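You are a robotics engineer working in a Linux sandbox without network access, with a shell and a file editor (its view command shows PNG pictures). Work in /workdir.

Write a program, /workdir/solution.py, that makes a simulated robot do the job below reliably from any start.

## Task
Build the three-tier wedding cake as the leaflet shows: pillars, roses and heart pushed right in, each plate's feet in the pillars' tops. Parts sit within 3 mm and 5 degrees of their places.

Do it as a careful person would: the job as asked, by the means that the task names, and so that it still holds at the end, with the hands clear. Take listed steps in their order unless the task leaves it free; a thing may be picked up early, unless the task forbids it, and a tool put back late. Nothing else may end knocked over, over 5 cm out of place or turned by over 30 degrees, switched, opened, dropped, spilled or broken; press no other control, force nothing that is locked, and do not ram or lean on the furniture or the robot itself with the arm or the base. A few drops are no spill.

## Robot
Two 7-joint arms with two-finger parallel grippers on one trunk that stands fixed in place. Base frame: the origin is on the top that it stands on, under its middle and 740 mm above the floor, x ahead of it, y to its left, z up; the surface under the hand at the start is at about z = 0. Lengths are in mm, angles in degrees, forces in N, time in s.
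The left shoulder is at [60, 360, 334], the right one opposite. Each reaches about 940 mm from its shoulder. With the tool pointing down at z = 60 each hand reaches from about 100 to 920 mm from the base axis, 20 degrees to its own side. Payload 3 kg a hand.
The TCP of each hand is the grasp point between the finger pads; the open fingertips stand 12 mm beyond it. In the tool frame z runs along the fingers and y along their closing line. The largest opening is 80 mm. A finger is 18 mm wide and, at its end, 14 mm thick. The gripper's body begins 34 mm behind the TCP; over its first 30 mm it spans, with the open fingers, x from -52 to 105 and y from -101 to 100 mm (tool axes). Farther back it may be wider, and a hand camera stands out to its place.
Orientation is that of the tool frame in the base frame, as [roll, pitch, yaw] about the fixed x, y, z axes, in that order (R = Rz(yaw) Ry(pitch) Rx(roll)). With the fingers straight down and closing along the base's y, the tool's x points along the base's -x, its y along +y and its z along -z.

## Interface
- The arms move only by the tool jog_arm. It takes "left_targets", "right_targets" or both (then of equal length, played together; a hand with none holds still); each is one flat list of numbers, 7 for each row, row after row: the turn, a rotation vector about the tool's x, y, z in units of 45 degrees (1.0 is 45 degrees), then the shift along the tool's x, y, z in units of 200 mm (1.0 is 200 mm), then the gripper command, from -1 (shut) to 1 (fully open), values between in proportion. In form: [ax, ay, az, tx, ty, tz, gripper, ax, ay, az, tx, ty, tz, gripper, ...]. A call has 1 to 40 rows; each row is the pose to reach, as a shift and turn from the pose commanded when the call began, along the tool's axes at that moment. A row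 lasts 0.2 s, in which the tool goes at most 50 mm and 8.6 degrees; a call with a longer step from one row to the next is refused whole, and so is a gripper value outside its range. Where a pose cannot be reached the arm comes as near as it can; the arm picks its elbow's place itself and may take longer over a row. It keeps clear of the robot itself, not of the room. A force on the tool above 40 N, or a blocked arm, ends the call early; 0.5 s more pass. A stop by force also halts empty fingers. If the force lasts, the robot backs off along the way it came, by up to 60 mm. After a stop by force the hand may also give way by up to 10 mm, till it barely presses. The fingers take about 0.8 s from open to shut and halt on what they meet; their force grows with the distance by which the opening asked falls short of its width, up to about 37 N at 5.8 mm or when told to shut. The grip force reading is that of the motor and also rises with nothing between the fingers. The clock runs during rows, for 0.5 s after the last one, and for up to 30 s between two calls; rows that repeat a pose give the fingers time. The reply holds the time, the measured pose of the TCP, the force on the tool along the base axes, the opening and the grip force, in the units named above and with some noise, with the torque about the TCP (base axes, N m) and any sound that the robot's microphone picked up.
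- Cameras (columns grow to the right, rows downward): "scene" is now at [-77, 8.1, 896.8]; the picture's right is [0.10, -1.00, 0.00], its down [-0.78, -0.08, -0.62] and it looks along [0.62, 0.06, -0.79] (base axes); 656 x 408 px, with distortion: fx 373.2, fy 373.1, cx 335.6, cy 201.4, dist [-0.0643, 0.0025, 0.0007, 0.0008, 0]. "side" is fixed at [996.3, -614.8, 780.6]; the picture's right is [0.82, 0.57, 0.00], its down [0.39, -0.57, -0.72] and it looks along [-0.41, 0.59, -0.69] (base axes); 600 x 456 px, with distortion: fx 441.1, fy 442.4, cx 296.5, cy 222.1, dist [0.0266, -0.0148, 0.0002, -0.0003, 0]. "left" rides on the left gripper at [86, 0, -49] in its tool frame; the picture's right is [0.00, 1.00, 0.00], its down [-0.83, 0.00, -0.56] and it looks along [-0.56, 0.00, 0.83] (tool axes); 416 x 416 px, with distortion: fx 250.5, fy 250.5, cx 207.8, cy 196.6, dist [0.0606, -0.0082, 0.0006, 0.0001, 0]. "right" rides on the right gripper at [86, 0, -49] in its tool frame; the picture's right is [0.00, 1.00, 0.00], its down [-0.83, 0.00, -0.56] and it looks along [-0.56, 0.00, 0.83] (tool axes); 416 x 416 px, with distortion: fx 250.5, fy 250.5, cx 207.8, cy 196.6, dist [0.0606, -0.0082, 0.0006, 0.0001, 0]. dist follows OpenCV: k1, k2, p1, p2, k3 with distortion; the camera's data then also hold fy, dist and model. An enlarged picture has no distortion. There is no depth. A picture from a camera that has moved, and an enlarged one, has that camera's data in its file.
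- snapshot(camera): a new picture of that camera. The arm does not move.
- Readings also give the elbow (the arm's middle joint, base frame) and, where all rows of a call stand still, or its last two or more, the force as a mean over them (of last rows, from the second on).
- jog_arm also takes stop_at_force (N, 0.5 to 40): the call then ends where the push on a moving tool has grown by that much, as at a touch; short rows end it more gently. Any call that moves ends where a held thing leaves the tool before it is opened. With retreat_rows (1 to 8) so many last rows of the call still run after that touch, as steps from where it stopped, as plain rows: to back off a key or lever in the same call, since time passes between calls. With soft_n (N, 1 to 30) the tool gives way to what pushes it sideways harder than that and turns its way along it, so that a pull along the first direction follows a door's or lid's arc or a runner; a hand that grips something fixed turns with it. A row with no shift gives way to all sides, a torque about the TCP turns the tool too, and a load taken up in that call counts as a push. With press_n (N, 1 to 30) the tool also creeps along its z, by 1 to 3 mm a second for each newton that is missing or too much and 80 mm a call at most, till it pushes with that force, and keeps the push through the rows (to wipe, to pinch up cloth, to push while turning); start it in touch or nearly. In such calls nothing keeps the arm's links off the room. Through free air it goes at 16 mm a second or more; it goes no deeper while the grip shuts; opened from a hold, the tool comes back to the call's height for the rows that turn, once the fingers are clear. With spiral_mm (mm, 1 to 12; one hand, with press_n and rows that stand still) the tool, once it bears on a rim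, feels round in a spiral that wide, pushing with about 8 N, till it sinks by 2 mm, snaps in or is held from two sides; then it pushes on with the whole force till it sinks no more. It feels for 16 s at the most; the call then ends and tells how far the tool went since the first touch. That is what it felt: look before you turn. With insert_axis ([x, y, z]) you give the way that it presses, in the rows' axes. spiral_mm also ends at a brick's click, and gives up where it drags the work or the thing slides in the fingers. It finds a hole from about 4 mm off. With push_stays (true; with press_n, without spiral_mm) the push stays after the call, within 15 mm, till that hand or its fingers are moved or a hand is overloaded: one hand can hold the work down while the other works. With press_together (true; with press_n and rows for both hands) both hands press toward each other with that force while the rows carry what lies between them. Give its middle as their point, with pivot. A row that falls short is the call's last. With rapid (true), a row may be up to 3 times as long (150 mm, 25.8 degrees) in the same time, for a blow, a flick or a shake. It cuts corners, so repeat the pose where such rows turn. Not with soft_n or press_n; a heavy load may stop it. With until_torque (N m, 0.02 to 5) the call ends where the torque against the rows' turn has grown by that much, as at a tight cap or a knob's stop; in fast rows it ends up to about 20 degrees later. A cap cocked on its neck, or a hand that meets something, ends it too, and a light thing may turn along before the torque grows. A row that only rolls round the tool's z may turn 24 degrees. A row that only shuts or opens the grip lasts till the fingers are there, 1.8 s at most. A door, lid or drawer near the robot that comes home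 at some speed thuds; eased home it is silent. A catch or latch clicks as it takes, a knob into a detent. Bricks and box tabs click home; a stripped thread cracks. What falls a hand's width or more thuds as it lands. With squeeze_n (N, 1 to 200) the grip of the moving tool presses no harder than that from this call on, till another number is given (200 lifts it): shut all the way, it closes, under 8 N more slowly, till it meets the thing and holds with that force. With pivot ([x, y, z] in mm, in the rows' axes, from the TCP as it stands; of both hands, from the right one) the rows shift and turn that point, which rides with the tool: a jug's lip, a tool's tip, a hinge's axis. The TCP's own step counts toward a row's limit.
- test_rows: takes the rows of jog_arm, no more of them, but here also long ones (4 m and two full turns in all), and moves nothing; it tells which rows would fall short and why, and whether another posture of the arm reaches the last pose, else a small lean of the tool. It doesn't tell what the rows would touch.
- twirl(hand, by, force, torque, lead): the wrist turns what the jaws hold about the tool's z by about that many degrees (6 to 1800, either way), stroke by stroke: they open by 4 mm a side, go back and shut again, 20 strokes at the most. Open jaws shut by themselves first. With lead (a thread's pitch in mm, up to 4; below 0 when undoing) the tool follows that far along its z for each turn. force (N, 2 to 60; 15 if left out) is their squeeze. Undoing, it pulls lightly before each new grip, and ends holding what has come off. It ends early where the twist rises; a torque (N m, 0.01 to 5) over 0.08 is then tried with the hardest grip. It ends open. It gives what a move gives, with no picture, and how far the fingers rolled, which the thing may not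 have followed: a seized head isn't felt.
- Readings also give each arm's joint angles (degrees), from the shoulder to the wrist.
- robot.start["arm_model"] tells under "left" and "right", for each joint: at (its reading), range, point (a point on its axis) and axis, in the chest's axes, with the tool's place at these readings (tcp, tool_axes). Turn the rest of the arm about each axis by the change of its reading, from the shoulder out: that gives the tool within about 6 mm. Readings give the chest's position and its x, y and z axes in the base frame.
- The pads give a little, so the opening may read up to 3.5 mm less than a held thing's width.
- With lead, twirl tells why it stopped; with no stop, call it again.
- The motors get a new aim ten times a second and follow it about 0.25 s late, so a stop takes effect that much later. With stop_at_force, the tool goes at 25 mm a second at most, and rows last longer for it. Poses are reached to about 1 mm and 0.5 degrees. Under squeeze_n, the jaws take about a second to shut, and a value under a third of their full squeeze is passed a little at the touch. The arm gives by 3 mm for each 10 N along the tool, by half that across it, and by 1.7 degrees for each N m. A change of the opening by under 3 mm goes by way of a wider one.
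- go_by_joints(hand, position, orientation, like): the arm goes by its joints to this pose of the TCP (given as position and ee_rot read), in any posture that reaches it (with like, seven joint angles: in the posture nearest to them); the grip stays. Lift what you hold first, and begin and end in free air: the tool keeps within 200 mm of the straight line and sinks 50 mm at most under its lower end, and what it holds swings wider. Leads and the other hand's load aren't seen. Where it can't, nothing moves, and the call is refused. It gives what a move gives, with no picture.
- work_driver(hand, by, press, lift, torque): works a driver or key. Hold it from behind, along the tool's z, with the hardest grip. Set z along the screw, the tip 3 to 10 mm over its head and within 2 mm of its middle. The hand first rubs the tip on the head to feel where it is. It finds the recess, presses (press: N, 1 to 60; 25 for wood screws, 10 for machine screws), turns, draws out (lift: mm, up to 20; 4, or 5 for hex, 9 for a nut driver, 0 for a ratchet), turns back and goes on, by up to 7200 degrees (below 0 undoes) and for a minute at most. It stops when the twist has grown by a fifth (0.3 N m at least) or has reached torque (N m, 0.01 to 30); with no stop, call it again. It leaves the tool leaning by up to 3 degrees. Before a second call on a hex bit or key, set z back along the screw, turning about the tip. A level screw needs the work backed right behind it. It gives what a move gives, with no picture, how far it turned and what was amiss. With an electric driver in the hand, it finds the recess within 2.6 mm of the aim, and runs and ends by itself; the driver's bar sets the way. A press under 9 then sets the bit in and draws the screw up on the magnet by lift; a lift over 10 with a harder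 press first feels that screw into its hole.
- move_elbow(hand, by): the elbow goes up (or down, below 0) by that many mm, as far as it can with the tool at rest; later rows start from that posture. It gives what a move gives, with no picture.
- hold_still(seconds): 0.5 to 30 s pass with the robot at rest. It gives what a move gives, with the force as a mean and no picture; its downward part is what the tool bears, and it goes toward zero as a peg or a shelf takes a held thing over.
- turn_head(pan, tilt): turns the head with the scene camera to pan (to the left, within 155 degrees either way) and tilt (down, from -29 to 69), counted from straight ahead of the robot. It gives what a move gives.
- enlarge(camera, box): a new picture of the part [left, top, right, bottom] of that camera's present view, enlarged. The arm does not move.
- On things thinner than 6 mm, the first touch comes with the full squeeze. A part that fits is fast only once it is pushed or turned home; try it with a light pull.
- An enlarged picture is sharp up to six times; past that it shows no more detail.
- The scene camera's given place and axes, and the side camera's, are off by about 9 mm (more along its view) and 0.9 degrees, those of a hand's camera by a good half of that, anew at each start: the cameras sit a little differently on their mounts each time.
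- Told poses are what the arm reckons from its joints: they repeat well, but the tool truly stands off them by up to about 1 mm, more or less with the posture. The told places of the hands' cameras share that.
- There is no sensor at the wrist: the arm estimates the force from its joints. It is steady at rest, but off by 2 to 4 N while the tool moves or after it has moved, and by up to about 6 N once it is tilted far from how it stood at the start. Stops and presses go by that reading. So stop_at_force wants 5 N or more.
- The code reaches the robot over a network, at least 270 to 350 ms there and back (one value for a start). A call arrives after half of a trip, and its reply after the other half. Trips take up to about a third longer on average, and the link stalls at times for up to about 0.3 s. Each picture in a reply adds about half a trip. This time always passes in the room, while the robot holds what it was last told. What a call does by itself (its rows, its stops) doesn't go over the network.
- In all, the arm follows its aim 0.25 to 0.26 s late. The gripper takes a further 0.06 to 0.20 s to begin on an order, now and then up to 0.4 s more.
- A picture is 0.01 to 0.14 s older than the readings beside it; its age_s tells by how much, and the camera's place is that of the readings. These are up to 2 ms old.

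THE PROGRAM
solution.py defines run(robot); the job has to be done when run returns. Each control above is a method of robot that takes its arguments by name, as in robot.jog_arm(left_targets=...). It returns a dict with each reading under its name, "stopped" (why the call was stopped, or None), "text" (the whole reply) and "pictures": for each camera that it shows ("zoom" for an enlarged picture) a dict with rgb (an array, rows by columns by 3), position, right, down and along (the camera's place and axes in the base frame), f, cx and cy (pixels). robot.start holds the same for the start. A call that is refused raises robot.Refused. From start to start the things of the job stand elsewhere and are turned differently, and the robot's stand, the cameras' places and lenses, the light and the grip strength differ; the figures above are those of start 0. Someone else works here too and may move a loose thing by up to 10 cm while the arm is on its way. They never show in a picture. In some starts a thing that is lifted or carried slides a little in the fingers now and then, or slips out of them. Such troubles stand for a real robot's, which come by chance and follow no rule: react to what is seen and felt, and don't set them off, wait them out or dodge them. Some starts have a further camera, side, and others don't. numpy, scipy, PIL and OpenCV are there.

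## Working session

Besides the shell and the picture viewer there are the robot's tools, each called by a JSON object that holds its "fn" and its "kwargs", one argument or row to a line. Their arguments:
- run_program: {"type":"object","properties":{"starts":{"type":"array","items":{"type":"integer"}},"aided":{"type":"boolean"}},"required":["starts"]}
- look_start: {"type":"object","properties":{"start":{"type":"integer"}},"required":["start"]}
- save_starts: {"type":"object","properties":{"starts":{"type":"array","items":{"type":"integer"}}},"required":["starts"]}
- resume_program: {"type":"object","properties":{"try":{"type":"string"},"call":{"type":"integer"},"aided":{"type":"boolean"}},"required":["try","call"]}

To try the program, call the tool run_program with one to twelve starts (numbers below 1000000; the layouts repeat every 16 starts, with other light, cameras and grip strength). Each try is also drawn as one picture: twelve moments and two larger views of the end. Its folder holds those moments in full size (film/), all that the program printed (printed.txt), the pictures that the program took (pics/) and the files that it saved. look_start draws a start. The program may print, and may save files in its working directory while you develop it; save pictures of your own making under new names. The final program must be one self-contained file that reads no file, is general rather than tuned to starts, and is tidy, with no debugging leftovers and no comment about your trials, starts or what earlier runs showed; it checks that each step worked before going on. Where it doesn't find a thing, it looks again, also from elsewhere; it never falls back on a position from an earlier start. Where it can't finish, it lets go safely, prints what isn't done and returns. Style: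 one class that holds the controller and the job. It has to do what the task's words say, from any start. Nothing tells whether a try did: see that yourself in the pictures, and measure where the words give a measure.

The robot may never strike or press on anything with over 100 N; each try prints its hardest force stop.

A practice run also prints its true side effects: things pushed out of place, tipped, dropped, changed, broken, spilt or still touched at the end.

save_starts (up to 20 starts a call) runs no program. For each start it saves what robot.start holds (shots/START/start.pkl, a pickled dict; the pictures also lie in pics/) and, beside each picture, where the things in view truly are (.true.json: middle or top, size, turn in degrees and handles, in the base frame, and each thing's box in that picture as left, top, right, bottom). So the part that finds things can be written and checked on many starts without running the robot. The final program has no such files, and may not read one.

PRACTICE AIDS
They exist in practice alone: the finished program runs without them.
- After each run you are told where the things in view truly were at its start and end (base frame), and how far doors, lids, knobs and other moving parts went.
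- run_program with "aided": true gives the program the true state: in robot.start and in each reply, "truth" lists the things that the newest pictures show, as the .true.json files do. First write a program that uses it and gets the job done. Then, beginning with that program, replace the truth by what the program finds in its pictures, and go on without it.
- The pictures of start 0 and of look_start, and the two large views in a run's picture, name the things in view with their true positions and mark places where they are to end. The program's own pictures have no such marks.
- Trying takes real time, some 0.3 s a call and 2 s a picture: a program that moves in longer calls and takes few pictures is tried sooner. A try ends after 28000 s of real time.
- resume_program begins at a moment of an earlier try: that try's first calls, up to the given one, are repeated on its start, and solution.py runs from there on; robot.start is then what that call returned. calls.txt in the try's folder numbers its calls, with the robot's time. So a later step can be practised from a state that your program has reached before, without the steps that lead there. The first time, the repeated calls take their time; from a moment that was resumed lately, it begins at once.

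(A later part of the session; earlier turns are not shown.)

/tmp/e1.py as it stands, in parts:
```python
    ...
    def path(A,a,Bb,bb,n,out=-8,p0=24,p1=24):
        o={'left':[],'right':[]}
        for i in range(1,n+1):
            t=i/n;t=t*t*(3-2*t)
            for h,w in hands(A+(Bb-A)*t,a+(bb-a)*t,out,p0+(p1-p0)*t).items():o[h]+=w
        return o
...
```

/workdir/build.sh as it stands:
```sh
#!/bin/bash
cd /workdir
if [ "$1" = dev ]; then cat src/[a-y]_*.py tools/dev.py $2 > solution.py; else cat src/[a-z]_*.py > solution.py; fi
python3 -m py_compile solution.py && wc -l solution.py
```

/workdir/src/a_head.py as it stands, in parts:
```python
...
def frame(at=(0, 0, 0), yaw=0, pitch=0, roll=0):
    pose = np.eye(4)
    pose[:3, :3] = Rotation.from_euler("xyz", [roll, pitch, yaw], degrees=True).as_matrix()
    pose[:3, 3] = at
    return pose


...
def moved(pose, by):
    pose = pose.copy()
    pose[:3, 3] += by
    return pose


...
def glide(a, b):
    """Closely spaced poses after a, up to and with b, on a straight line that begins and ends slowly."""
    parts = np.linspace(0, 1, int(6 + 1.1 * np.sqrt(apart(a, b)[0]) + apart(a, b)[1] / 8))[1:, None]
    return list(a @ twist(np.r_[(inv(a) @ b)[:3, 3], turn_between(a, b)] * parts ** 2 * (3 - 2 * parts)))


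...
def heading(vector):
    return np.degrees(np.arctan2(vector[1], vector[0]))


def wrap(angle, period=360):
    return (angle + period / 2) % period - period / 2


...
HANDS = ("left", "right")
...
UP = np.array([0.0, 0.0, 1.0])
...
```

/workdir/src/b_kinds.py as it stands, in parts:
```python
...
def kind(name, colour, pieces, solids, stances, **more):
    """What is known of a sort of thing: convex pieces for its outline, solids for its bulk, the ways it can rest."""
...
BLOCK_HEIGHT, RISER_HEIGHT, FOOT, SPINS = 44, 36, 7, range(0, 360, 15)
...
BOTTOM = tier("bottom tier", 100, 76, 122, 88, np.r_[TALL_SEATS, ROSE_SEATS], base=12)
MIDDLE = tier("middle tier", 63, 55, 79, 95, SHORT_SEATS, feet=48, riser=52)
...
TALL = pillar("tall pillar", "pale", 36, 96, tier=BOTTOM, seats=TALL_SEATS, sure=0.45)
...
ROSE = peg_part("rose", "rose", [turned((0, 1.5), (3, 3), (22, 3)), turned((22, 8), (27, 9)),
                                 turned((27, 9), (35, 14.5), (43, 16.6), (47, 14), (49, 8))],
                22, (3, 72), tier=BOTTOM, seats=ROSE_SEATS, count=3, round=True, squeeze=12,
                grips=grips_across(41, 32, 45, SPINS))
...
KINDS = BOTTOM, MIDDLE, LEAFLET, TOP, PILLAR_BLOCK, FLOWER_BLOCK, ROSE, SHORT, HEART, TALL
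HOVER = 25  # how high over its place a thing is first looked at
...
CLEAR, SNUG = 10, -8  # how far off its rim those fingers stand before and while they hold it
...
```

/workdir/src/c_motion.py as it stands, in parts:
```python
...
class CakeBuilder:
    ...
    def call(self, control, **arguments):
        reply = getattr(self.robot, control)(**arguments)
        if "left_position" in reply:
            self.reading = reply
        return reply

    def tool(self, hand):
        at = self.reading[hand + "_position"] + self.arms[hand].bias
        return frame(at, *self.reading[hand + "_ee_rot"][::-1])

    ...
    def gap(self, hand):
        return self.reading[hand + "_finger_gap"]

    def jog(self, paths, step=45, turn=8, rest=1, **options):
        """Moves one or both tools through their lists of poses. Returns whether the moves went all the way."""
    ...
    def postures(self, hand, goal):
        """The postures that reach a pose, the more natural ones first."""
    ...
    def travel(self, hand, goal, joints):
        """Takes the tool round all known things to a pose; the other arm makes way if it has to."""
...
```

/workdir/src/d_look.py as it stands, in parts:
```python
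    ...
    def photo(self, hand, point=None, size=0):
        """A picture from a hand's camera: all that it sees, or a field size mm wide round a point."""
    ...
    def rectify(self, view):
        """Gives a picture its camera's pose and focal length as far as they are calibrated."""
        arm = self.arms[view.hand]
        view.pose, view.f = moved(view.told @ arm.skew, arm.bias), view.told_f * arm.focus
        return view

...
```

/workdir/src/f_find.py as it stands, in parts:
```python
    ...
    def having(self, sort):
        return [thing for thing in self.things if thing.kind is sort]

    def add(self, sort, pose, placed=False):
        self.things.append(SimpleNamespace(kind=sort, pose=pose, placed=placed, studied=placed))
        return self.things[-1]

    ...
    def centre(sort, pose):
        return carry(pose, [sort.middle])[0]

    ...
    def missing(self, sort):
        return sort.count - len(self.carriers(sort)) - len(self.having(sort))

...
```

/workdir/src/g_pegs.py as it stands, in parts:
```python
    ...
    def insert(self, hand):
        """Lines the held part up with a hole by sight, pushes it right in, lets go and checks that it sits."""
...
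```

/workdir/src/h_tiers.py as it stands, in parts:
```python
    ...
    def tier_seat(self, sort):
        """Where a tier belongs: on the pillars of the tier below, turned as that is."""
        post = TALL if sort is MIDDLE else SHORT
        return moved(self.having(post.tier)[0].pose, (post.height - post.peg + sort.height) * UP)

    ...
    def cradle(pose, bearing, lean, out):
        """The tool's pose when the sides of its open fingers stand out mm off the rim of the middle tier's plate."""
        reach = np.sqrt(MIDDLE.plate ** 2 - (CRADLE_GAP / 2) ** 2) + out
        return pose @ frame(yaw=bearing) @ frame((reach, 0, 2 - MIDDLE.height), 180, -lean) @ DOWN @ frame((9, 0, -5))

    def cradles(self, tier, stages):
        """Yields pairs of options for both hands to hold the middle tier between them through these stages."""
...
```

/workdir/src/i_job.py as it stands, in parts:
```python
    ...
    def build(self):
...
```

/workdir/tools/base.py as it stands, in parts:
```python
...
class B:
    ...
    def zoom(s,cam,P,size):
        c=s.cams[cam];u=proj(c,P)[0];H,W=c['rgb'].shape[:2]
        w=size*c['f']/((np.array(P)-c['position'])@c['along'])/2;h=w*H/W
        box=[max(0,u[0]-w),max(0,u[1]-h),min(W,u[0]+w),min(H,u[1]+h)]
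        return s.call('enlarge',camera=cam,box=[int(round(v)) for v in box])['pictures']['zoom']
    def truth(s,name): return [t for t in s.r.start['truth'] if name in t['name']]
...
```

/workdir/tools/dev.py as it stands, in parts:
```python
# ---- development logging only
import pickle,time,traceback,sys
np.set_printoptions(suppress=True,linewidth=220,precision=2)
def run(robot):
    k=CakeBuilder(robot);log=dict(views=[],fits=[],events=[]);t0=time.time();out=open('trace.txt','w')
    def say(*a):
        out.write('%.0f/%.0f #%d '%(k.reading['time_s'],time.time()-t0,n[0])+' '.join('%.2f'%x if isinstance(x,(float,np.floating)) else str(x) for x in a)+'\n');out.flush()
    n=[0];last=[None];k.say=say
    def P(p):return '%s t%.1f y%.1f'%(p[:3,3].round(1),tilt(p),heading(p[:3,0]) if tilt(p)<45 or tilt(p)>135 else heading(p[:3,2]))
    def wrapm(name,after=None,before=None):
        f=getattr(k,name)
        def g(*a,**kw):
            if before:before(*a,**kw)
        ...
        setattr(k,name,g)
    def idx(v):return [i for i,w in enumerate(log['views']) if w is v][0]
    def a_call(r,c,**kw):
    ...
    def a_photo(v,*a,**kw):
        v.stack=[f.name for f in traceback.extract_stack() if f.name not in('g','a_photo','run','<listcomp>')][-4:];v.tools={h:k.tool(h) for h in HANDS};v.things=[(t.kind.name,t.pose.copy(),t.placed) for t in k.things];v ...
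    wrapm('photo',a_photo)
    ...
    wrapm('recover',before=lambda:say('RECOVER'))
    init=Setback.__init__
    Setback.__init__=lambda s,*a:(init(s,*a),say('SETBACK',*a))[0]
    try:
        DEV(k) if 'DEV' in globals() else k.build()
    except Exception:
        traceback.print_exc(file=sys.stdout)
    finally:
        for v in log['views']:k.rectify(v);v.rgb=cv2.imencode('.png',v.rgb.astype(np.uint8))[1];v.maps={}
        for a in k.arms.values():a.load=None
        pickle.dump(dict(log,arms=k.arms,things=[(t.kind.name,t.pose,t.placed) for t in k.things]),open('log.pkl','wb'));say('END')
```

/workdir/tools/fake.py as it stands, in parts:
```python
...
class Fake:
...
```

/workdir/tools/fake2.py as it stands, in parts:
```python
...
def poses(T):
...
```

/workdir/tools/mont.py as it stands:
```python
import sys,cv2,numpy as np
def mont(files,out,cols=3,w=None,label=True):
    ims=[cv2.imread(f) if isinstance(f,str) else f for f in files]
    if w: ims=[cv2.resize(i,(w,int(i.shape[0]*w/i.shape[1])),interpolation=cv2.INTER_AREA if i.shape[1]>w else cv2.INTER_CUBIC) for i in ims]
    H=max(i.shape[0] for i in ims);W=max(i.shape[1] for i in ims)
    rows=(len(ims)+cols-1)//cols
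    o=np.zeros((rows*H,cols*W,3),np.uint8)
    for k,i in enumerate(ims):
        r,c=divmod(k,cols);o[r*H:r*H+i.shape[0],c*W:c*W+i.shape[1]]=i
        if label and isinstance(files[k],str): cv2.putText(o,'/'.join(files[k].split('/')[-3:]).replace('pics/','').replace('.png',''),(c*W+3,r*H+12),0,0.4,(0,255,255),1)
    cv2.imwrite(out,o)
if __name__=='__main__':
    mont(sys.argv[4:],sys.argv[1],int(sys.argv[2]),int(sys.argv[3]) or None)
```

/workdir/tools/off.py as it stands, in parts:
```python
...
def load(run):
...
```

{"fn": "run_program", "kwargs": {
  "starts": [1,0],
  "aided": true
}}

```text
start 1: the program did not end by itself; ended at 612 s after 286 calls; force stops 0; side effects: none; picture: runs/016_start1/film.png
truly, at the start (base frame, mm): middle cake tier middle [520.0, 293.0, 62.0], turned 89.0 degrees; top cake tier middle [547.0, -233.0, 57.0], turned 123.0 degrees; heart topper middle [768.0, 461.0, 60.0], turned 96.0 degrees; tall white pillar middle [687.0, -266.0, 56.0], turned 89.0 degrees; short gold pillar middle [747.0, -268.0, 53.0], turned 89.0 degrees; sugar rose middle [787.0, 270.0, 47.0], turned 96.0 degrees; tall white pillar middle [689.0, -203.0, 56.0], turned 89.0 degrees; short gold pillar middle [749.0, -205.0, 53.0], turned 89.0 degrees; sugar rose middle [780.0, 334.0, 47.0], turned 96.0 degrees; tall white pillar middle [690.0, -140.0, 56.0], turned 89.0 degrees; short gold pillar middle [750.0, -142.0, 53.0], turned 89.0 degrees; sugar rose middle [774.0, 397.0, 47.0], turned 96.0 degrees; wide wooden riser middle [520.0, 293.0, 18.0], turned 89.0 degrees; flower block middle [777.0, 365.0, 22.0], turned 96.0 degrees; bottom cake tier middle [615.0, 50.0, 44.0], turned 90.0 degrees; wedding cake leaflet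 middle [341.0, -340.0, 133.0], turned 87.0 degrees
truly, at the end (base frame, mm): middle cake tier middle [611.0, 46.0, 177.0], turned 91.0 degrees; top cake tier middle [547.0, -233.0, 57.0], turned 123.0 degrees; heart topper middle [768.0, 461.0, 60.0], turned 95.0 degrees; tall white pillar middle [639.0, 92.0, 100.0], turned 119.0 degrees; short gold pillar middle [747.0, -268.0, 53.0], turned 89.0 degrees; sugar rose middle [694.0, 50.0, 91.0], turned 81.0 degrees; tall white pillar middle [638.0, 8.0, 100.0], turned 103.0 degrees; short gold pillar middle [749.0, -205.0, 53.0], turned 89.0 degrees; sugar rose middle [575.0, -18.0, 91.0], turned 66.0 degrees; tall white pillar middle [566.0, 49.0, 101.0], turned 119.0 degrees; short gold pillar middle [750.0, -142.0, 53.0], turned 89.0 degrees; sugar rose middle [576.0, 118.0, 91.0], turned 67.0 degrees; bottom cake tier middle [615.0, 50.0, 44.0], turned 90.0 degrees; pillar block middle [719.0, -204.0, 22.0], turned 89.0 degrees; narrow wooden riser middle [547.0, -233.0, 18.0], turned 123.0 degrees
Setback: the middle tier does not sit on its pillars
Setback: the middle tier is no longer where it was
Setback: no middle tier was found

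start 0: the program ran to its end; ended at 733 s after 357 calls; force stops 0; side effects: none; picture: runs/016_start0/film.png
truly, at the start (base frame, mm): middle cake tier middle [502.0, 390.0, 62.0], turned 110.0 degrees; top cake tier middle [517.0, -131.0, 57.0], turned 102.0 degrees; heart topper middle [696.0, 487.0, 60.0], turned 92.0 degrees; tall white pillar middle [733.0, -332.0, 13.0], turned -105.0 degrees; short gold pillar middle [807.0, -311.0, 37.0], turned -36.0 degrees; sugar rose middle [701.0, 295.0, 47.0], turned 92.0 degrees; tall white pillar middle [722.0, -202.0, 56.0], turned 82.0 degrees; short gold pillar middle [782.0, -211.0, 53.0], turned 82.0 degrees; sugar rose middle [699.0, 359.0, 47.0], turned 92.0 degrees; tall white pillar middle [731.0, -140.0, 56.0], turned 82.0 degrees; short gold pillar middle [790.0, -148.0, 53.0], turned 82.0 degrees; sugar rose middle [697.0, 423.0, 47.0], turned 92.0 degrees; narrow wooden riser middle [517.0, -131.0, 18.0], turned 102.0 degrees; wedding cake leaflet middle [293.0, -147.0, 133.0], turned 86.0 degrees; bottom cake tier middle [615.0, 100.0, 44.0], turned 90.0 degrees; pillar block middle [752.0, -207.0, 22.0], turned 82.0 degrees
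truly, at the end (base frame, mm): middle cake tier middle [616.0, 100.0, 174.0], turned 90.0 degrees; top cake tier middle [616.0, 100.0, 273.0], turned 90.0 degrees; heart topper middle [616.0, 100.0, 317.0], turned 89.0 degrees; tall white pillar middle [567.0, 100.0, 100.0], turned 24.0 degrees; short gold pillar middle [584.0, 100.0, 216.0], turned 11.0 degrees; sugar rose middle [694.0, 100.0, 91.0], turned 92.0 degrees; tall white pillar middle [639.0, 141.0, 100.0], turned 110.0 degrees; short gold pillar middle [631.0, 72.0, 216.0], turned 113.0 degrees; sugar rose middle [576.0, 32.0, 91.0], turned 62.0 degrees; tall white pillar middle [640.0, 58.0, 100.0], turned 109.0 degrees; short gold pillar middle [632.0, 128.0, 216.0], turned 97.0 degrees; sugar rose middle [576.0, 169.0, 91.0], turned 87.0 degrees
Setback: the tall pillar had to be laid out anew
The cake is built.
```

```bash
cd /workdir && ls runs/016_start1; cat runs/016_start1/printed.txt | tail; grep -n -A400 'ADD tall.*placed' runs/016_start1/trace.txt | awk '/measure/{f=1} f' | grep -v 'photo\|park' | cut -c1-170 | head -64; tail -5 runs/016_start1/trace.txt | cut -c1-200; tail -3 runs/016_start1/calls.txt; free -m
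```

```text
calls.txt
film
film.png
pics
printed.txt
solution.py
trace.txt
Setback: the middle tier does not sit on its pillars
Setback: the middle tier is no longer where it was
Setback: no middle tier was found
314-360/464 #185  measure right [520.4 293.3  95. ] t0.0 y178.8
316-368/469 #186   . jog r 32 [ 340.1 -530.   419.9] t179.9 y-180.0 lag [0.14 0.14] F [ 0.7 -0.7  1. ] gap 33.00 0.10 
317-371/472 #187   . jog l 11 [475.7 315.2 255.9] t179.0 y148.8 lag [0.63 0.32] F [ 0.  -0.2  0.8] gap 45.50 0.10 
319-371/473 #188  measure left [520.3 293.5  95. ] t0.0 y178.8
320-371/473 #188  located [520.4 293.4  95. ] t0.0 y178.8
322-377/478 #189   . jog l 17 [581.4 363.9 128.8] t156.2 y48.7 lag [0.44 0.23] F [ 1.8  1.2 -0.8] gap 59.50 0.00 
323-385/483 #190   . jog r 34 [458.9 223.  128.7] t156.1 y-131.1 lag [0.27 0.14] F [-0.1 -1.5  0.1] gap 60.00 0.00 
326-385/485 #192  fit 53 refit middle tier [80, 81] q 0.53 [520.9 293.1  95. ] t0.0 y178.8 d [ 0.5 -0.3  0. ] a0.0
327-387/487 #193   . jog l 3 [581.9 363.8  68.9] t156.2 y48.7 lag [0.16 0.23] F [ 1.2 -0.3  1.4] gap 59.50 0.10 
328-387/487 #193   . jog r 3 [459.1 222.8  68.9] t156.1 y-131.1 lag [0.37 0.14] F [ 0.2 -0.4  0.6] gap 60.00 0.10 
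329-390/489 #194   . jog l 8 [581.3 363.7  39. ] t156.2 y48.8 lag [0.48 0.2 ] F [ 1.6  0.  -1. ] gap 59.50 0.00 
330-390/489 #194   . jog r 8 [459.3 222.9  39.4] t156.1 y-131.1 lag [0.63 0.14] F [ 0.9 -0.7  0.6] gap 60.00 0.00 
331-392/491 #195   . jog l 5 [575.8 357.1  39. ] t156.2 y48.7 lag [0.19 0.23] F [ 1.6  0.4 -1.5] gap 59.50 0.00 
332-392/491 #195   . jog r 5 [465.4 229.7  39.1] t156.1 y-131.1 lag [0.6  0.13] F [-0.6 -1.2 -0.9] gap 60.00 0.00 
333-397/498 #196   . jog l 24 [571.5 352.   40.4] t156.4 y48.8 lag [2.84 0.4 ] F [3.6 4.2 0.2] gap 59.80 0.60 
334-397/498 #196   . jog r 24 [470.4 235.4  39.1] t156.2 y-131.1 lag [1.35 0.27] F [-2.4 -5.   0.2] gap 60.20 0.80 
335-400/503 #197   . jog l 10 [570.1 351.1  53.9] t156.3 y48.7 lag [0.96 0.32] F [ 4.1  2.3 -0.9] gap 59.80 0.20 
336-400/503 #197   . jog r 10 [470.7 235.7  53. ] t156.2 y-131.1 lag [1.35 0.22] F [-2.3 -3.9 -2.1] gap 60.20 0.60 
338-400/504 #198  sag left 2.00
340-400/506 #199  sag right 2.00
341-410/523 #200   . jog l 40 [662.8 110.2 175.6] t156.1 y50.2 lag [1.8  0.16] F [4.1 4.  0.5] gap 59.80 0.30 
342-410/523 #200   . jog r 40 [566.9  -8.5 175.7] t156.2 y-129.8 lag [0.91 0.23] F [-3.7 -3.5 -0.1] gap 60.20 0.70 
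344-410/525 #201  sag left 2.00
346-410/528 #202  sag right 2.00
347-414/533 #203   . jog l 11 [662.8 109.3 160.1] t156.0 y50.2 lag [1.2  0.12] F [ 3.6  0.7 -0.9] gap 59.80 1.10 
348-414/533 #203   . jog r 11 [566.7  -8.  160.5] t156.1 y-129.7 lag [0.6 0.1] F [-1.8 -3.7  0.9] gap 60.20 0.40 
349-418/539 #204   . jog l 16 [674.3 121.9 160.8] t156.0 y50.2 lag [0.43 0.19] F [ 0.8 -1.4 -1.8] gap 59.50 0.00 
350-418/539 #204   . jog r 16 [555.4 -21.4 161. ] t156.0 y-129.7 lag [0.11 0.02] F [-0.4 -0.7 -0.8] gap 60.00 0.00 
351-420/542 #205   . jog l 6 [674.  122.4 251.3] t156.0 y50.2 lag [0.6  0.19] F [ 1.8 -0.9 -1.9] gap 59.50 0.10 
352-420/542 #205   . jog r 6 [554.8 -21.4 250.4] t156.0 y-129.7 lag [0.77 0.02] F [1.4 0.3 0.5] gap 60.00 0.00 
353-420/542 #205 ADD middle tier [614.9  50.4 207. ] t0.0 y-179.7 
355-426/550 #206   . jog l 25 [339.9 529.8 419.6] t179.7 y179.9 lag [0.48 0.3 ] F [ 2.3 -0.6  1.1] gap 59.50 0.20 
356-428/552 #207   . jog r 5 [564.8   9.3 373.6] t179.7 y-139.8 lag [0.43 0.3 ] F [ 0.1 -0.9 -0.7] gap 60.00 0.10 
357-431/555 #208   . go_ r 0 [564.4   9.6 373.4] t179.5 y-139.8 lag [0.37 0.14] F [-0.1  0.1  0. ] gap 60.00 0.00 
359-431/556 #209  measure right [610.9  45.  207. ] t0.0 y-179.3
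361-436/562 #210   . jog r 20 [ 340.  -529.6  419.9] t179.9 y-179.8 lag [0.46 0.25] F [ 1.6 -1.3  0.8] gap 60.00 0.10 
362-438/565 #211   . go_ r 0 [ 340.2 -530.   420.3] t179.9 y-179.8 lag [0.32 0.22] F [0.8 0.4 0.3] gap 60.00 0.10 
363-442/570 #212   . jog l 16 [579.5  87.3 367.6] t179.2 y128.8 lag [0.72 0.18] F [-0.3 -0.1 -0.5] gap 59.50 0.00 
365-442/572 #213  measure left [610.8  42.5 207. ] t0.0 y179.7
366-442/572 #213  located [609.7  44.  209.6] t0.0 y-179.8
367-442/572 #213 SETBACK the middle tier does not sit on its pillars
368-442/572 #213 RECOVER
370-447/577 #214   . jog l 16 [339.6 530.6 419.3] t179.8 y-179.9 lag [0.97 0.22] F [ 0.1 -1.  -0.6] gap 59.50 0.10 
371-452/582 #215   . jog r 20 [576.2 -11.3 376.4] t179.4 y-119.7 lag [0.28 0.06] F [ 1.  -0.9 -0.5] gap 60.00 0.10 
373-452/584 #216  measure right [609.7  43.9 209.6] t0.0 y-178.8
375-457/589 #217   . jog r 17 [ 339.4 -530.1  420.1] t179.9 y179.8 lag [0.65 0.22] F [ 1.7 -0.8  0.1] gap 60.00 0.00 
376-461/593 #218   . jog l 17 [574.6  80.5 370.7] t179.2 y129.0 lag [0.21 0.19] F [ 0.  -1.2  1.8] gap 59.50 0.00 
378-461/595 #219  measure left [609.5  43.9 209.6] t0.0 y179.7
379-461/595 #219  located [609.6  43.9 209.7] t0.0 y-179.5
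381-466/601 #220   . jog l 14 [655.9 125.3 243.8] t156.0 y60.6 lag [0.44 0.19] F [1.2 0.3 0.8] gap 59.50 0.10 
382-468/603 #221   . go_ l 0 [655.7 125.1 243.8] t155.8 y60.8 lag [0.28 0.36] F [ 0.3 -1.2 -1. ] gap 59.50 0.00 
383-472/608 #222   . jog r 16 [563.2 -36.9 243.9] t156.1 y-119.7 lag [0.73 0.23] F [ 0.2 -1.4 -0.7] gap 60.00 0.10 
386-472/611 #224  fit 54 refit middle tier [90, 91] q 0.16 [610.1  43.9 209.7] t0.0 y-179.5 d [ 0.5 -0.   0. ] a0.0
387-472/611 #224 SETBACK the middle tier is no longer where it was
388-472/611 #224 RECOVER
390-479/617 #225   . jog l 24 [339.9 529.4 419.8] t179.8 y180.0 lag [0.68 0.2 ] F [ 0.8 -2.4 -0.3] gap 59.50 0.10 
391-483/621 #226   . jog r 17 [ 609.2 -156.7  395.3] t145.4 y-59.6 lag [1.03 0.14] F [ 0.1 -0.8 -0.9] gap 60.00 0.10 
393-488/627 #228   . jog l 15 [616.7 251.7 382. ] t145.2 y88.8 lag [0.21 0.11] F [0.8 0.3 0.3] gap 59.50 0.00 
395-491/632 #230   . jog r 8 [ 475.8 -299.3  417.8] t170.5 y-59.5 lag [0.17 0.21] F [ 1.2  0.2 -0.1] gap 60.00 0.00 
397-496/638 #232   . jog l 13 [676.3 108.7 321.5] t145.1 y28.7 lag [0.55 0.23] F [0.3 0.  0.4] gap 59.50 0.00 
399-500/644 #234   . jog l 11 [433.   90.6 321.3] t145.0 y58.9 lag [0.88 0.26] F [0.5 0.1 0.8] gap 59.50 0.10 
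402-507/653 #236   . jog l 25 [339.7 530.4 420.1] t179.7 y-180.0 lag [0.45 0.32] F [ 0.5 -0.6 -0.3] gap 59.50 0.00 
403-510/657 #237   . jog r 13 [684.9 -70.7 334.2] t145.7 y-29.4 lag [0.66 0.27] F [-0.4 -0.5  2. ] gap 60.00 0.20 
405-514/663 #239   . jog r 11 [439.1 -56.6 334.4] t145.6 y-59.5 lag [0.28 0.14] F [ 1.3 -1.5  0.1] gap 60.00 0.00 
592/784 #283   photo 124 left ['loose', 'scan', 'look']
592/829 #283  park left
607/842 #284   . jog l 27 [339.9 530.2 419.5] t179.9 y-180.0 lag [0.54 0.1 ] F [ 0.7  0.6 -0.7] gap 59.50 0.10 
611/846 #285   . jog r 13 [684.5 -70.7 334.3] t145.6 y-29.8 lag [0.9  0.16] F [ 0.  -0.7  1.1] gap 60.00 0.10 
611/848 #286   photo 125 right ['loose', 'scan', 'look']
284 607.4 s jog_arm
285 611.0 s jog_arm
286 611.3 s enlarge
               total        used        free      shared  buff/cache   available
Mem:            3984         340        3629          13         233        3643
Swap:              0           0           0
```

```bash
cd /workdir && ls runs/016_start1/pics | sed -n '78,92p' | tr '\n' ' '; ls runs/016_start1/pics | wc -l; ls -la runs/016_start1/ runs/016_start0; grep -c . runs/016_start0/trace.txt; tail -1 runs/016_start0/trace.txt
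```

```text
085_zoom.png 086_zoom.json 086_zoom.png 091_zoom.json 091_zoom.png 092_zoom.json 092_zoom.png 095_zoom.json 095_zoom.png 097_zoom.json 097_zoom.png 107_zoom.json 107_zoom.png 108_zoom.json 108_zoom.png 260
runs/016_start0:
total 29996
drwxr-xr-x  4 agent agent     4096 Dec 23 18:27 .
drwxr-xr-x 27 agent agent     4096 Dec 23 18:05 ..
-rw-r--r--  1 agent agent     7055 Jan  1  1970 calls.txt
drwxr-xr-x  2 agent agent     4096 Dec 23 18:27 film
-rw-r--r--  1 agent agent  1443685 Jan  1  1970 film.png
-rw-r--r--  1 agent agent 29081272 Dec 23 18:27 log.pkl
drwxr-xr-x  2 agent agent    12288 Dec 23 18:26 pics
-rw-r--r--  1 agent agent       68 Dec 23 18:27 printed.txt
-rw-r--r--  1 agent agent    87479 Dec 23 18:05 solution.py
-rw-r--r--  1 agent agent    53297 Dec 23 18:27 trace.txt

runs/016_start1/:
total 1664
drwxr-xr-x  4 agent agent    4096 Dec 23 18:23 .
drwxr-xr-x 27 agent agent    4096 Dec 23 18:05 ..
-rw-r--r--  1 agent agent    5609 Jan  1  1970 calls.txt
drwxr-xr-x  2 agent agent    4096 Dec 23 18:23 film
-rw-r--r--  1 agent agent 1530848 Jan  1  1970 film.png
drwxr-xr-x  2 agent agent   12288 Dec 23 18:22 pics
-rw-r--r--  1 agent agent     138 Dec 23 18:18 printed.txt
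-rw-r--r--  1 agent agent   87479 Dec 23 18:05 solution.py
-rw-r--r--  1 agent agent   38085 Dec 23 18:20 trace.txt
622
732/1282 #357 END
```

```bash
cd /workdir && dmesg 2>/dev/null | tail -3; cat /sys/fs/cgroup/memory.events /sys/fs/cgroup/memory.peak 2>/dev/null; python3 tools/mont.py /tmp/m.png 4 416 runs/016_start1/pics/{198,199,201,202,209,213,223,224}_zoom.png
```

```text
[ WARN:0@0.016] global loadsave.cpp:275 findDecoder imread_('runs/016_start1/pics/198_zoom.png'): can't open/read file: check file path/integrity
[ WARN:0@0.017] global loadsave.cpp:275 findDecoder imread_('runs/016_start1/pics/199_zoom.png'): can't open/read file: check file path/integrity
[ WARN:0@0.017] global loadsave.cpp:275 findDecoder imread_('runs/016_start1/pics/201_zoom.png'): can't open/read file: check file path/integrity
[ WARN:0@0.017] global loadsave.cpp:275 findDecoder imread_('runs/016_start1/pics/202_zoom.png'): can't open/read file: check file path/integrity
[ WARN:0@0.026] global loadsave.cpp:275 findDecoder imread_('runs/016_start1/pics/213_zoom.png'): can't open/read file: check file path/integrity
[ WARN:0@0.026] global loadsave.cpp:275 findDecoder imread_('runs/016_start1/pics/223_zoom.png'): can't open/read file: check file path/integrity
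[ WARN:0@0.026] global loadsave.cpp:275 findDecoder imread_('runs/016_start1/pics/224_zoom.png'): can't open/read file: check file path/integrity
Traceback (most recent call last):
  File "/workdir/tools/mont.py", line 13, in <module>
    mont(sys.argv[4:],sys.argv[1],int(sys.argv[2]),int(sys.argv[3]) or None)
    ~~~~^^^^^^^^^^^^^^^^^^^^^^^^^^^^^^^^^^^^^^^^^^^^^^^^^^^^^^^^^^^^^^^^^^^^
  File "/workdir/tools/mont.py", line 4, in mont
    if w: ims=[cv2.resize(i,(w,int(i.shape[0]*w/i.shape[1])),interpolation=cv2.INTER_AREA if i.shape[1]>w else cv2.INTER_CUBIC) for i in ims]
                                   ^^^^^^^
AttributeError: 'NoneType' object has no attribute 'shape'
```

View /tmp/m.png

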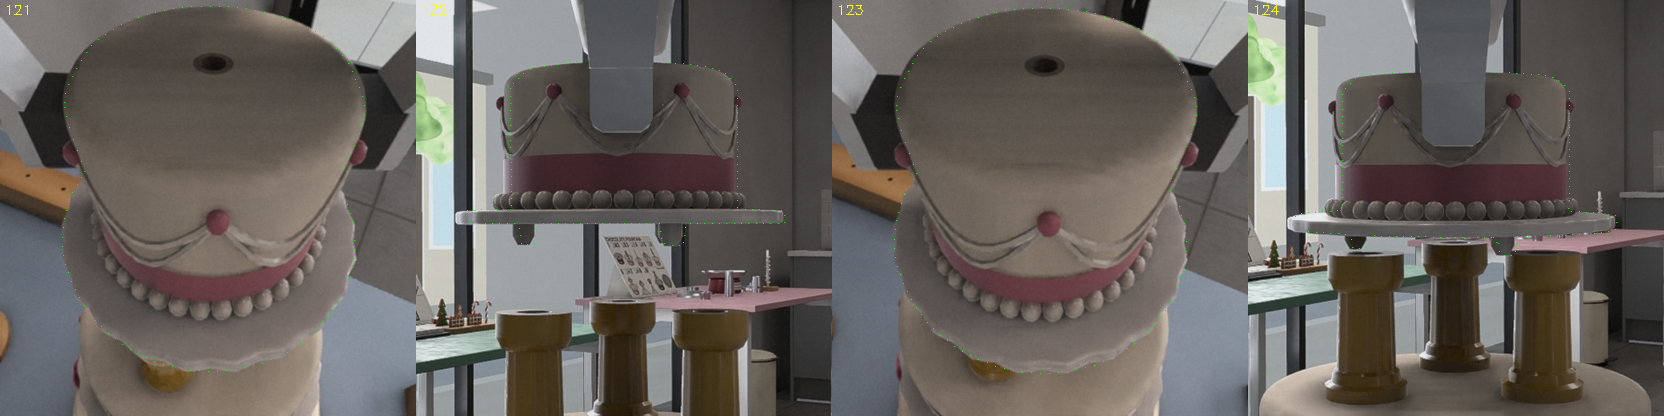

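```bash
cd /workdir && ls runs/016_start1/pics | grep png | sed -n '84,100p' | tr '\n' ' '; python3 - <<'E'
import sys,glob,cv2
sys.path.insert(0,'tools')
from mont import mont
F=sorted(glob.glob('runs/016_start1/pics/*zoom.png'))
mont([cv2.imread(F[i])[::-1,::-1].copy() for i in (82,83,84,85,86,87,90,91)],'/tmp/m.png',4)
E
```

```text
222_zoom.png 225_zoom.png 226_zoom.png 233_zoom.png 234_zoom.png 236_zoom.png 238_zoom.png 245_zoom.png 250_zoom.png 253_zoom.png 257_zoom.png 261_zoom.png 262_zoom.png 265_zoom.png 268_zoom.png 270_zoom.png 272_zoom.png 
```

View /tmp/m.png

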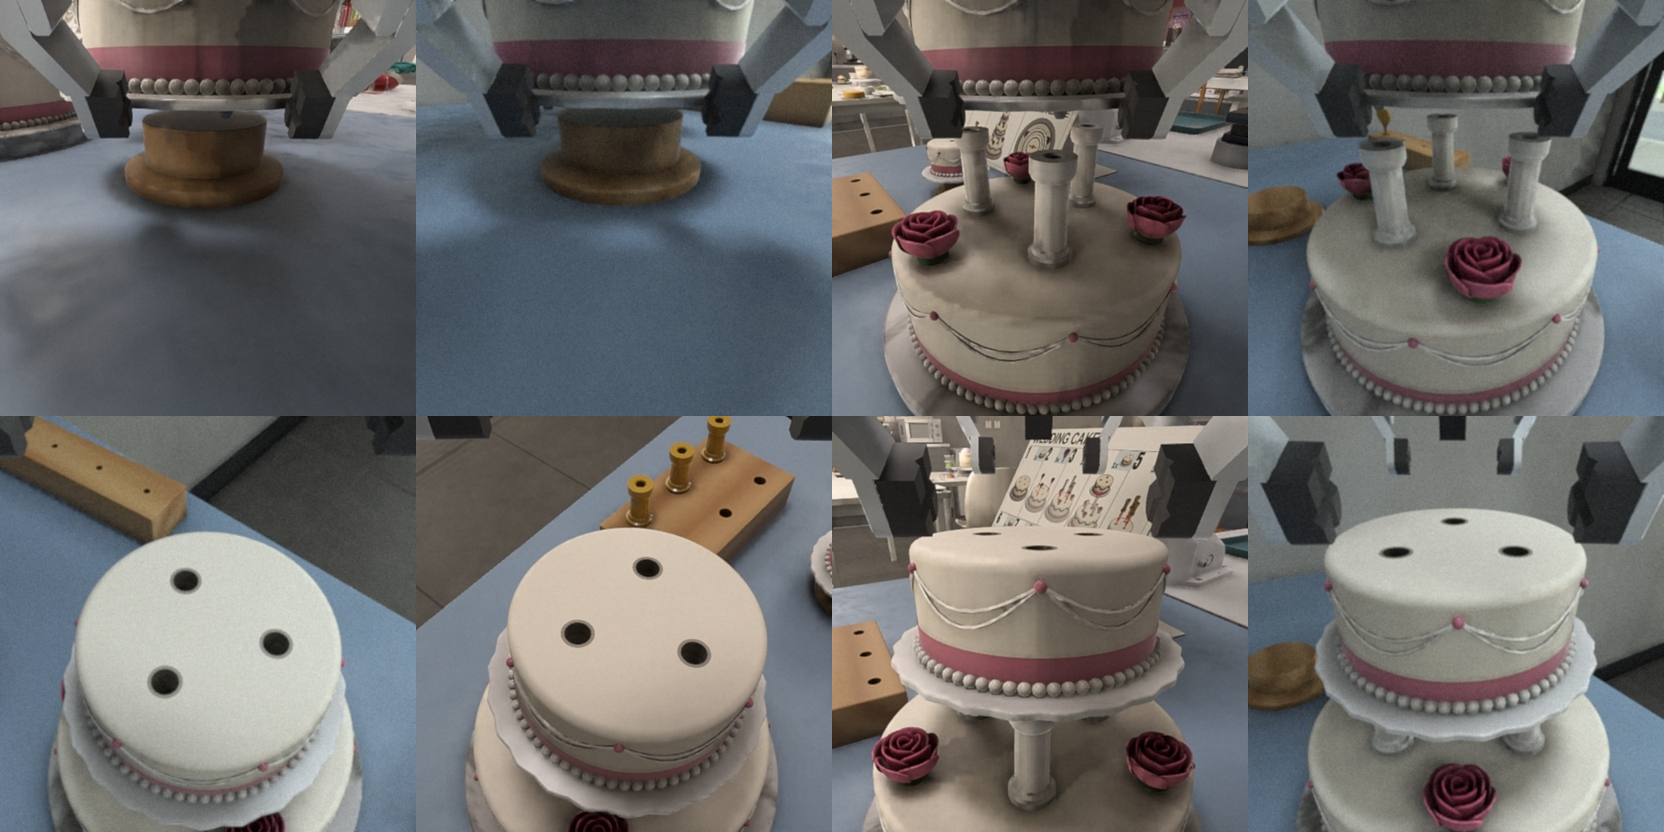

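```bash
cd /workdir && python3 - <<'E'
def sub(f,a,b):
    s=open(f).read();assert s.count(a)==1,(f,a,s.count(a));open(f,'w').write(s.replace(a,b))
f='tools/dev.py'
sub(f,"import pickle,time,traceback,sys","import pickle,time,traceback,sys,resource,base64,copy")
sub(f,"    k=CakeBuilder(robot);log=","""    if 'RESUME' in globals():
        S=pickle.loads(base64.b64decode(RESUME));CakeBuilder.describe_arm=lambda s,h:S['arms'][h]
    k=CakeBuilder(robot)
    if 'RESUME' in globals():
        for nm,p,pl in S['things']:k.add([s for s in KINDS if s.name==nm][0],p,pl).studied=True
        for h,a in k.arms.items():a.aim=S['aims'][h] if S['aims'] else k.tool(h);a.gap=min(80,round(k.gap(h)));a.load=None
        for v in S['overviews']:v.rgb=cv2.imdecode(v.rgb,1).astype(np.float32);v.maps={}
        k.overviews=S['overviews'];k.fixtures=S['fixtures'];k.orient=lambda:None
    log=""")
sub(f,"    def idx(v):return [i for i,w in enumerate(log['views']) if w is v][0]","""    def idx(v):return getattr(v,'n',-1)
    def dump():
        for v in log['views']:k.rectify(v)
        arms={h:SimpleNamespace(**{**vars(a),'load':None}) for h,a in k.arms.items()}
        pickle.dump(dict(log,arms=arms,things=[(t.kind.name,t.pose,t.placed) for t in k.things]),open('log.pkl','wb'))""")
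sub(f,"v.truth=last[0];log['views'].append(v);say(","v.truth=k.truth=last[0];v.n=len(log['views']);v.aims={h:a.aim for h,a in k.arms.items()};v.fixtures=list(k.fixtures);v.over=[idx(w) for w in k.overviews];w=copy.copy(v);w.maps={};w.rgb=cv2.imencode('.png',v.rgb.astype(np.uint8))[1];log['views'].append(w);v.n%25==0 and dump();say(")
sub(f,"""        for v in log['views']:k.rectify(v);v.rgb=cv2.imencode('.png',v.rgb.astype(np.uint8))[1];v.maps={}
        for a in k.arms.values():a.load=None
        pickle.dump(dict(log,arms=k.arms,things=[(t.kind.name,t.pose,t.placed) for t in k.things]),open('log.pkl','wb'));say('END')""","""        dump();say('END','MB',resource.getrusage(resource.RUSAGE_SELF).ru_maxrss//1024,'cpu',time.process_time())""")
E
cat > tools/mkresume.py <<'E'
"""mkresume.py RUN VIEW -> /tmp/resume.py (state at that picture, hands empty); then ./build.sh dev "/tmp/resume.py exp.py" and resume at the printed call"""
import sys,pickle,base64,numpy as np
L=pickle.load(open(f'/workdir/runs/{sys.argv[1]}/log.pkl','rb'));v=L['views'][int(sys.argv[2])]
for a in L['arms'].values():a.camera=dict(a.camera,rgb=np.zeros((416,1),np.uint8))
ov=[L['views'][i] for i in getattr(v,'over',[])[:3] if i>=0]
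S=dict(arms=L['arms'],things=v.things,aims=getattr(v,'aims',None),overviews=ov,fixtures=getattr(v,'fixtures',[]))
open('/tmp/resume.py','w').write('RESUME=%r\n'%base64.b64encode(pickle.dumps(S)).decode());print('call',v.call,v.stack,[(n,p) for n,_,p in v.things if p][-1:])
E
grep -n 'photo 9[0-3]\|ADD middle\|sag\|located\|feet\|gauge top' runs/016_start0/trace.txt | cut -c1-150; grep -A12 'sag right' runs/016_start0/trace.txt | grep jog | cut -c1-130 | tail -12; grep -n 'photo 9[0-3]' runs/015_start6/trace.txt
cat > /tmp/cr.py <<'E'
import sys;sys.argv=sys.argv[:1]
exec(open('/workdir/tools/fake2.py').read())
for N in range(16):
    R=Fake(N,M);k=CakeBuilder(R);T=poses(truth(N))
    for s,P in T:
        if s not in (ROSE,TALL):k.add(s,P,s is BOTTOM)
    B=k.having(BOTTOM)[0].pose
    for s in (ROSE,TALL):
        for p in s.seats:k.add(s,B@frame(p-s.peg*UP),True)
    tier=k.having(MIDDLE)[0];start,seat=tier.pose,k.tier_seat(MIDDLE)
    lifted, over = moved(start, (seat[2, 3] + HOVER - start[2, 3]) * UP), moved(seat, HOVER * UP)
    raised, low, across = moved(start, 15 * UP), moved(seat, (FOOT + 1) * UP), glide(lifted, over)
    stages = [(moved(start, 90 * UP), CLEAR), (moved(start, 40 * UP), CLEAR), (start, CLEAR), (start, SNUG)]
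    stages += [(pose, SNUG) for pose in [lifted] + across[5::6] + [over, low]]
    P=list(k.cradles(tier,stages+[(low, CLEAR), (moved(low, 90 * UP), CLEAR)]))
    print(N,start[:2,3].round(),round(wrap(heading(start[:3,0])-180)),[s.name for s in KINDS if k.missing(s)],[(p['left'].side-180,p['left'].lean,round(p['left'].cost+p['right'].cost)) for p in P if p['left'].lean==24 or p['left'].side%60==30],flush=True)
E
./build.sh dev; python3 /tmp/cr.py
```

```text
73:89/107 #46 ADD middle tier [501.7 390.2  95. ] t0.0 y180.0 
380:401/521 #211  located [502.  389.5  95. ] t0.0 y-160.0
398:431/566 #222   photo 90 left ['mount_middle', '<genexpr>', 'sag']
399:431/566 #222  sag left 2.00
400:431/568 #223   photo 91 right ['mount_middle', '<genexpr>', 'sag']
401:431/568 #223  sag right 2.00
406:443/589 #226   photo 92 left ['persist', 'mount_middle', 'sag']
407:443/589 #226  sag left 4.00
408:443/590 #227   photo 93 right ['persist', 'mount_middle', 'sag']
409:443/590 #227  sag right 2.00
416:453/605 #230 ADD middle tier [615.4  99.8 207. ] t0.0 y179.8 
428:472/630 #237  located [616.5  99.7 207. ] t0.0 y179.6
542:622/1083 #307  located [ 517.6 -131.5   85. ] t0.0 y-168.5
561:648/1135 #320  fit 94 gauge top tier [124, 125] q 0.30 [615.7  98.7 329.8] t0.1 y-175.3 d [-0.4 -0.7 -2.8] a1.0
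565:652/1144 #323  fit 95 gauge top tier [126, 127] q 0.30 [616.7 100.4 317.3] t0.6 y-177.1 d [ 0.2  0.3 -0.1] a1.0
566:652/1144 #323  feet 0.51
567:652/1144 #323  feet 0.09
581:673/1184 #332  located [616.6 100.  301. ] t0.0 y179.0
441/584 #224   . jog l 40 [648.6 177.3 175.7] t156.0 y60.7 lag [1.26 0.13] F [ 1.5  4.6 -1.5] gap 60.30 0.30 
441/584 #224   . jog r 40 [573.9  44.  175. ] t156.0 y-119.3 lag [1.29 0.19] F [-1.1 -3.7  0. ] gap 59.80 0.50 
443/587 #225   . jog l 4 [653.7 166.1 175.5] t156.2 y59.8 lag [1.3 0.2] F [ 1.7  4.7 -1.5] gap 60.10 0.50 
443/587 #225   . jog r 4 [577.7  33.7 175.3] t156.1 y-119.9 lag [1.15 0.33] F [-2.5 -4.7  0.7] gap 59.50 0.00 
446/596 #228   . jog l 11 [653.8 165.7 161.5] t156.1 y59.8 lag [1.01 0.1 ] F [ 1.8  2.8 -0.9] gap 60.10 0.30 
446/596 #228   . jog r 11 [577.3  34.1 162.4] t156.1 y-119.9 lag [0.81 0.33] F [-0.3 -4.5  0.1] gap 59.50 0.40 
451/603 #229   . jog l 17 [662.9 180.2 161.8] t156.1 y59.7 lag [0.66 0.16] F [-0.5  0.  -0.6] gap 60.10 0.00 
451/603 #229   . jog r 17 [568.6  18.9 161.7] t156.0 y-119.8 lag [0.31 0.37] F [ 1.5 -0.7  1.1] gap 59.50 0.00 
453/605 #230   . jog l 6 [662.5 180.4 251.5] t156.1 y59.7 lag [0.46 0.16] F [-1.9 -0.1 -0.7] gap 60.10 0.00 
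453/605 #230   . jog r 6 [568.2  19.4 251.3] t156.1 y-119.8 lag [0.73 0.39] F [ 1.3 -1.8  1.6] gap 59.50 0.00 
459/613 #231   . jog l 25 [340.3 530.3 419.5] t179.9 y-179.8 lag [0.66 0.22] F [0.4 0.4 0.1] gap 60.10 0.00 
461/615 #232   . jog r 5 [585.6  43.9 383.7] t179.4 y-119.4 lag [0.45 0.22] F [ 1.1 -0.9  0.6] gap 59.50 0.00 
354:397/583 #206   photo 90 right ['persist', 'mount_middle', 'pictures']
361:409/598 #210   photo 91 right ['confirm', 'locate', 'look']
367:421/609 #214   photo 92 left ['confirm', 'locate', 'look']
372:429/620 #216   photo 93 right ['mount_part', 'fetch', 'take']
1563 solution.pyTraceback (most recent call last):
  File "/tmp/cr.py", line 6, in <module>
    if s not in (ROSE,TALL):k.add(s,P,s is BOTTOM)
       ^^^^^^^^^^^^^^^^^^^^
ValueError: The truth value of an array with more than one element is ambiguous. Use a.any() or a.all()
```

```bash
cd /workdir && sed -i 's/if s not in (ROSE,TALL):/if s is not ROSE and s is not TALL:/' /tmp/cr.py && time python3 /tmp/cr.py
```

```text
0 [502. 390.] 20 ['flower block'] [(60, 24, 0), (50, 24, 3), (70, 24, 11), (30, 24, 32), (40, 24, 35), (20, 24, 48), (30, 19, 57)]
1 [520. 293.] -1 ['pillar block'] [(50, 24, 1), (40, 24, 17), (20, 24, 19), (10, 24, 13), (30, 24, 32), (30, 19, 57)]
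2 [496. 309.] 6 ['flower block'] [(30, 24, 32), (30, 19, 57), (80, 24, 84), (70, 24, 87)]
3 [506. 318.] -22 ['flower block'] [(80, 24, 17), (40, 24, 22), (90, 24, 32), (30, 24, 46), (20, 24, 39), (50, 24, 59), (10, 24, 41), (70, 24, 74), (90, 19, 57), (100, 24, 66), (110, 24, 63), (30, 19, 71), (90, 14, 83)]
4 [519. 349.] 34 ['pillar block', 'flower block'] [(20, 24, 17), (10, 24, 9), (0, 24, 0)]
5 [566. 319.] -7 ['leaflet', 'pillar block'] []
6 [533. 310.] 16 ['pillar block', 'flower block'] [(10, 24, 1), (20, 24, 17), (30, 24, 32), (40, 24, 39), (30, 19, 57)]
7 [485. 344.] 27 ['pillar block'] [(60, 24, 4), (50, 24, 5), (20, 24, 17), (40, 24, 18), (10, 24, 17), (30, 24, 32), (70, 24, 35), (30, 19, 57)]
8 [496. 347.] 26 ['flower block'] [(10, 24, 1), (20, 24, 17), (30, 24, 32), (0, 24, 2), (40, 24, 55), (30, 19, 57)]
9 [456. 402.] -7 ['flower block'] [(60, 24, 0), (50, 24, 1), (40, 24, 20), (100, 24, 17), (30, 24, 44), (10, 24, 28), (90, 24, 32), (90, 19, 57), (30, 19, 69), (90, 14, 83)]Traceback (most recent call last):
  File "/tmp/cr.py", line 7, in <module>
    B=k.having(BOTTOM)[0].pose
      ~~~~~~~~~~~~~~~~^^^
IndexError: list index out of range

real	0m42.503s
user	0m42.041s
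sys	0m0.113s
```

```bash
cd /workdir && python3 tools/mkresume.py 016_start0 95 && cat > /tmp/x1.py <<'E'
def DEV(k):
    seat=k.tier_seat(MIDDLE);tier=k.having(MIDDLE)[0]
    def true():
        k.photo('left',k.centre(MIDDLE,seat),240);t=[t for t in k.truth if 'middle' in t['name']][0]
        return np.array(t['centre'])-(*seat[:2,3],174),t['yaw']-90,t['tilt']
    for bearing,variants in ((240,[(1.2,-1,0),(.25,-1,0),(.25,0,0),(.25,-2,0),(.25,1.5,0),(.25,0,1.5),(.25,3,0)]),(210,[(.25,0,0),(.25,-1.5,0),(.25,0,1.5),(.25,0,-2.5),(.25,2.5,0)])):
        side={'left':bearing,'right':bearing+180}
        def both(poses,out=SNUG,**o):return k.jog({h:[k.cradle(p,side[h],24,out) for p in poses] for h in HANDS},**o)
        if bearing==240:
            for h in HANDS[::-1]:
                k.arms[h].gap=60;P=k.cradle(moved(seat,90*UP),side[h],24,CLEAR);k.travel(h,P,next(k.postures(h,P)))
        else:
            k.jog({h:[k.cradle(moved(seat,90*UP),side[h]+d,24,CLEAR) for d in (25,20,15,10,5,0)] for h in HANDS})
        both([moved(seat,20*UP)],CLEAR);both([seat],CLEAR,step=5)
        u=frame(yaw=180+bearing)[:3,:3]
        for step,a,b in variants:
            d,yaw,tl=true();start=moved(seat,d)@frame(yaw=yaw)
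            both([start],1,step=3);both([start],step=.4);both(glide(start,moved(start,14*UP)))
            over=moved(seat,14*UP+u@(a,b,0));both([over],step=1);k.call('hold_still',seconds=4)
            sag=[k.sag(h,over) for h in HANDS];held=true()
            low=moved(over,(FOOT+.5+np.mean(sag)-14)*UP);both(glide(over,low),rest=2);h2=true()
            both([low],1,step=step);both([low],CLEAR,step=2);k.call('hold_still',seconds=1.5)
            d,yaw,tl=true()
            print(bearing-180,step,(a,b),'sag',np.array(sag),'held',held[0]@u,'%.1f %.1f'%held[1:],'low',h2[0]@u,'-> ',d@u,'yaw %.1f tilt %.1f'%(yaw,tl),'after',np.array([k.sag(h,low)-(low-seat)[2,3] for h in HANDS]),flush=True)
            if tl>2 or d[2]>1.5:
                here=moved(seat,3*UP)
                for out in (0,-1.5,-3):
                    both([here],3,step=3);both([here],out,step=.6,rest=0);both([here],4,step=3)
                    d,yaw,tl=true();print('    pinch',out,d@u,'yaw %.1f tilt %.1f'%(yaw,tl),flush=True)
                    if tl<2 and d[2]<1.5:break
                both([here],CLEAR,step=3)
        both([moved(seat,90*UP)],CLEAR,step=20)
E
./build.sh dev "/tmp/resume.py /tmp/x1.py"
```

```text
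call 237 ['mount_middle', 'confirm', 'locate', 'look'] [('tall pillar', True)]
1596 solution.py
```

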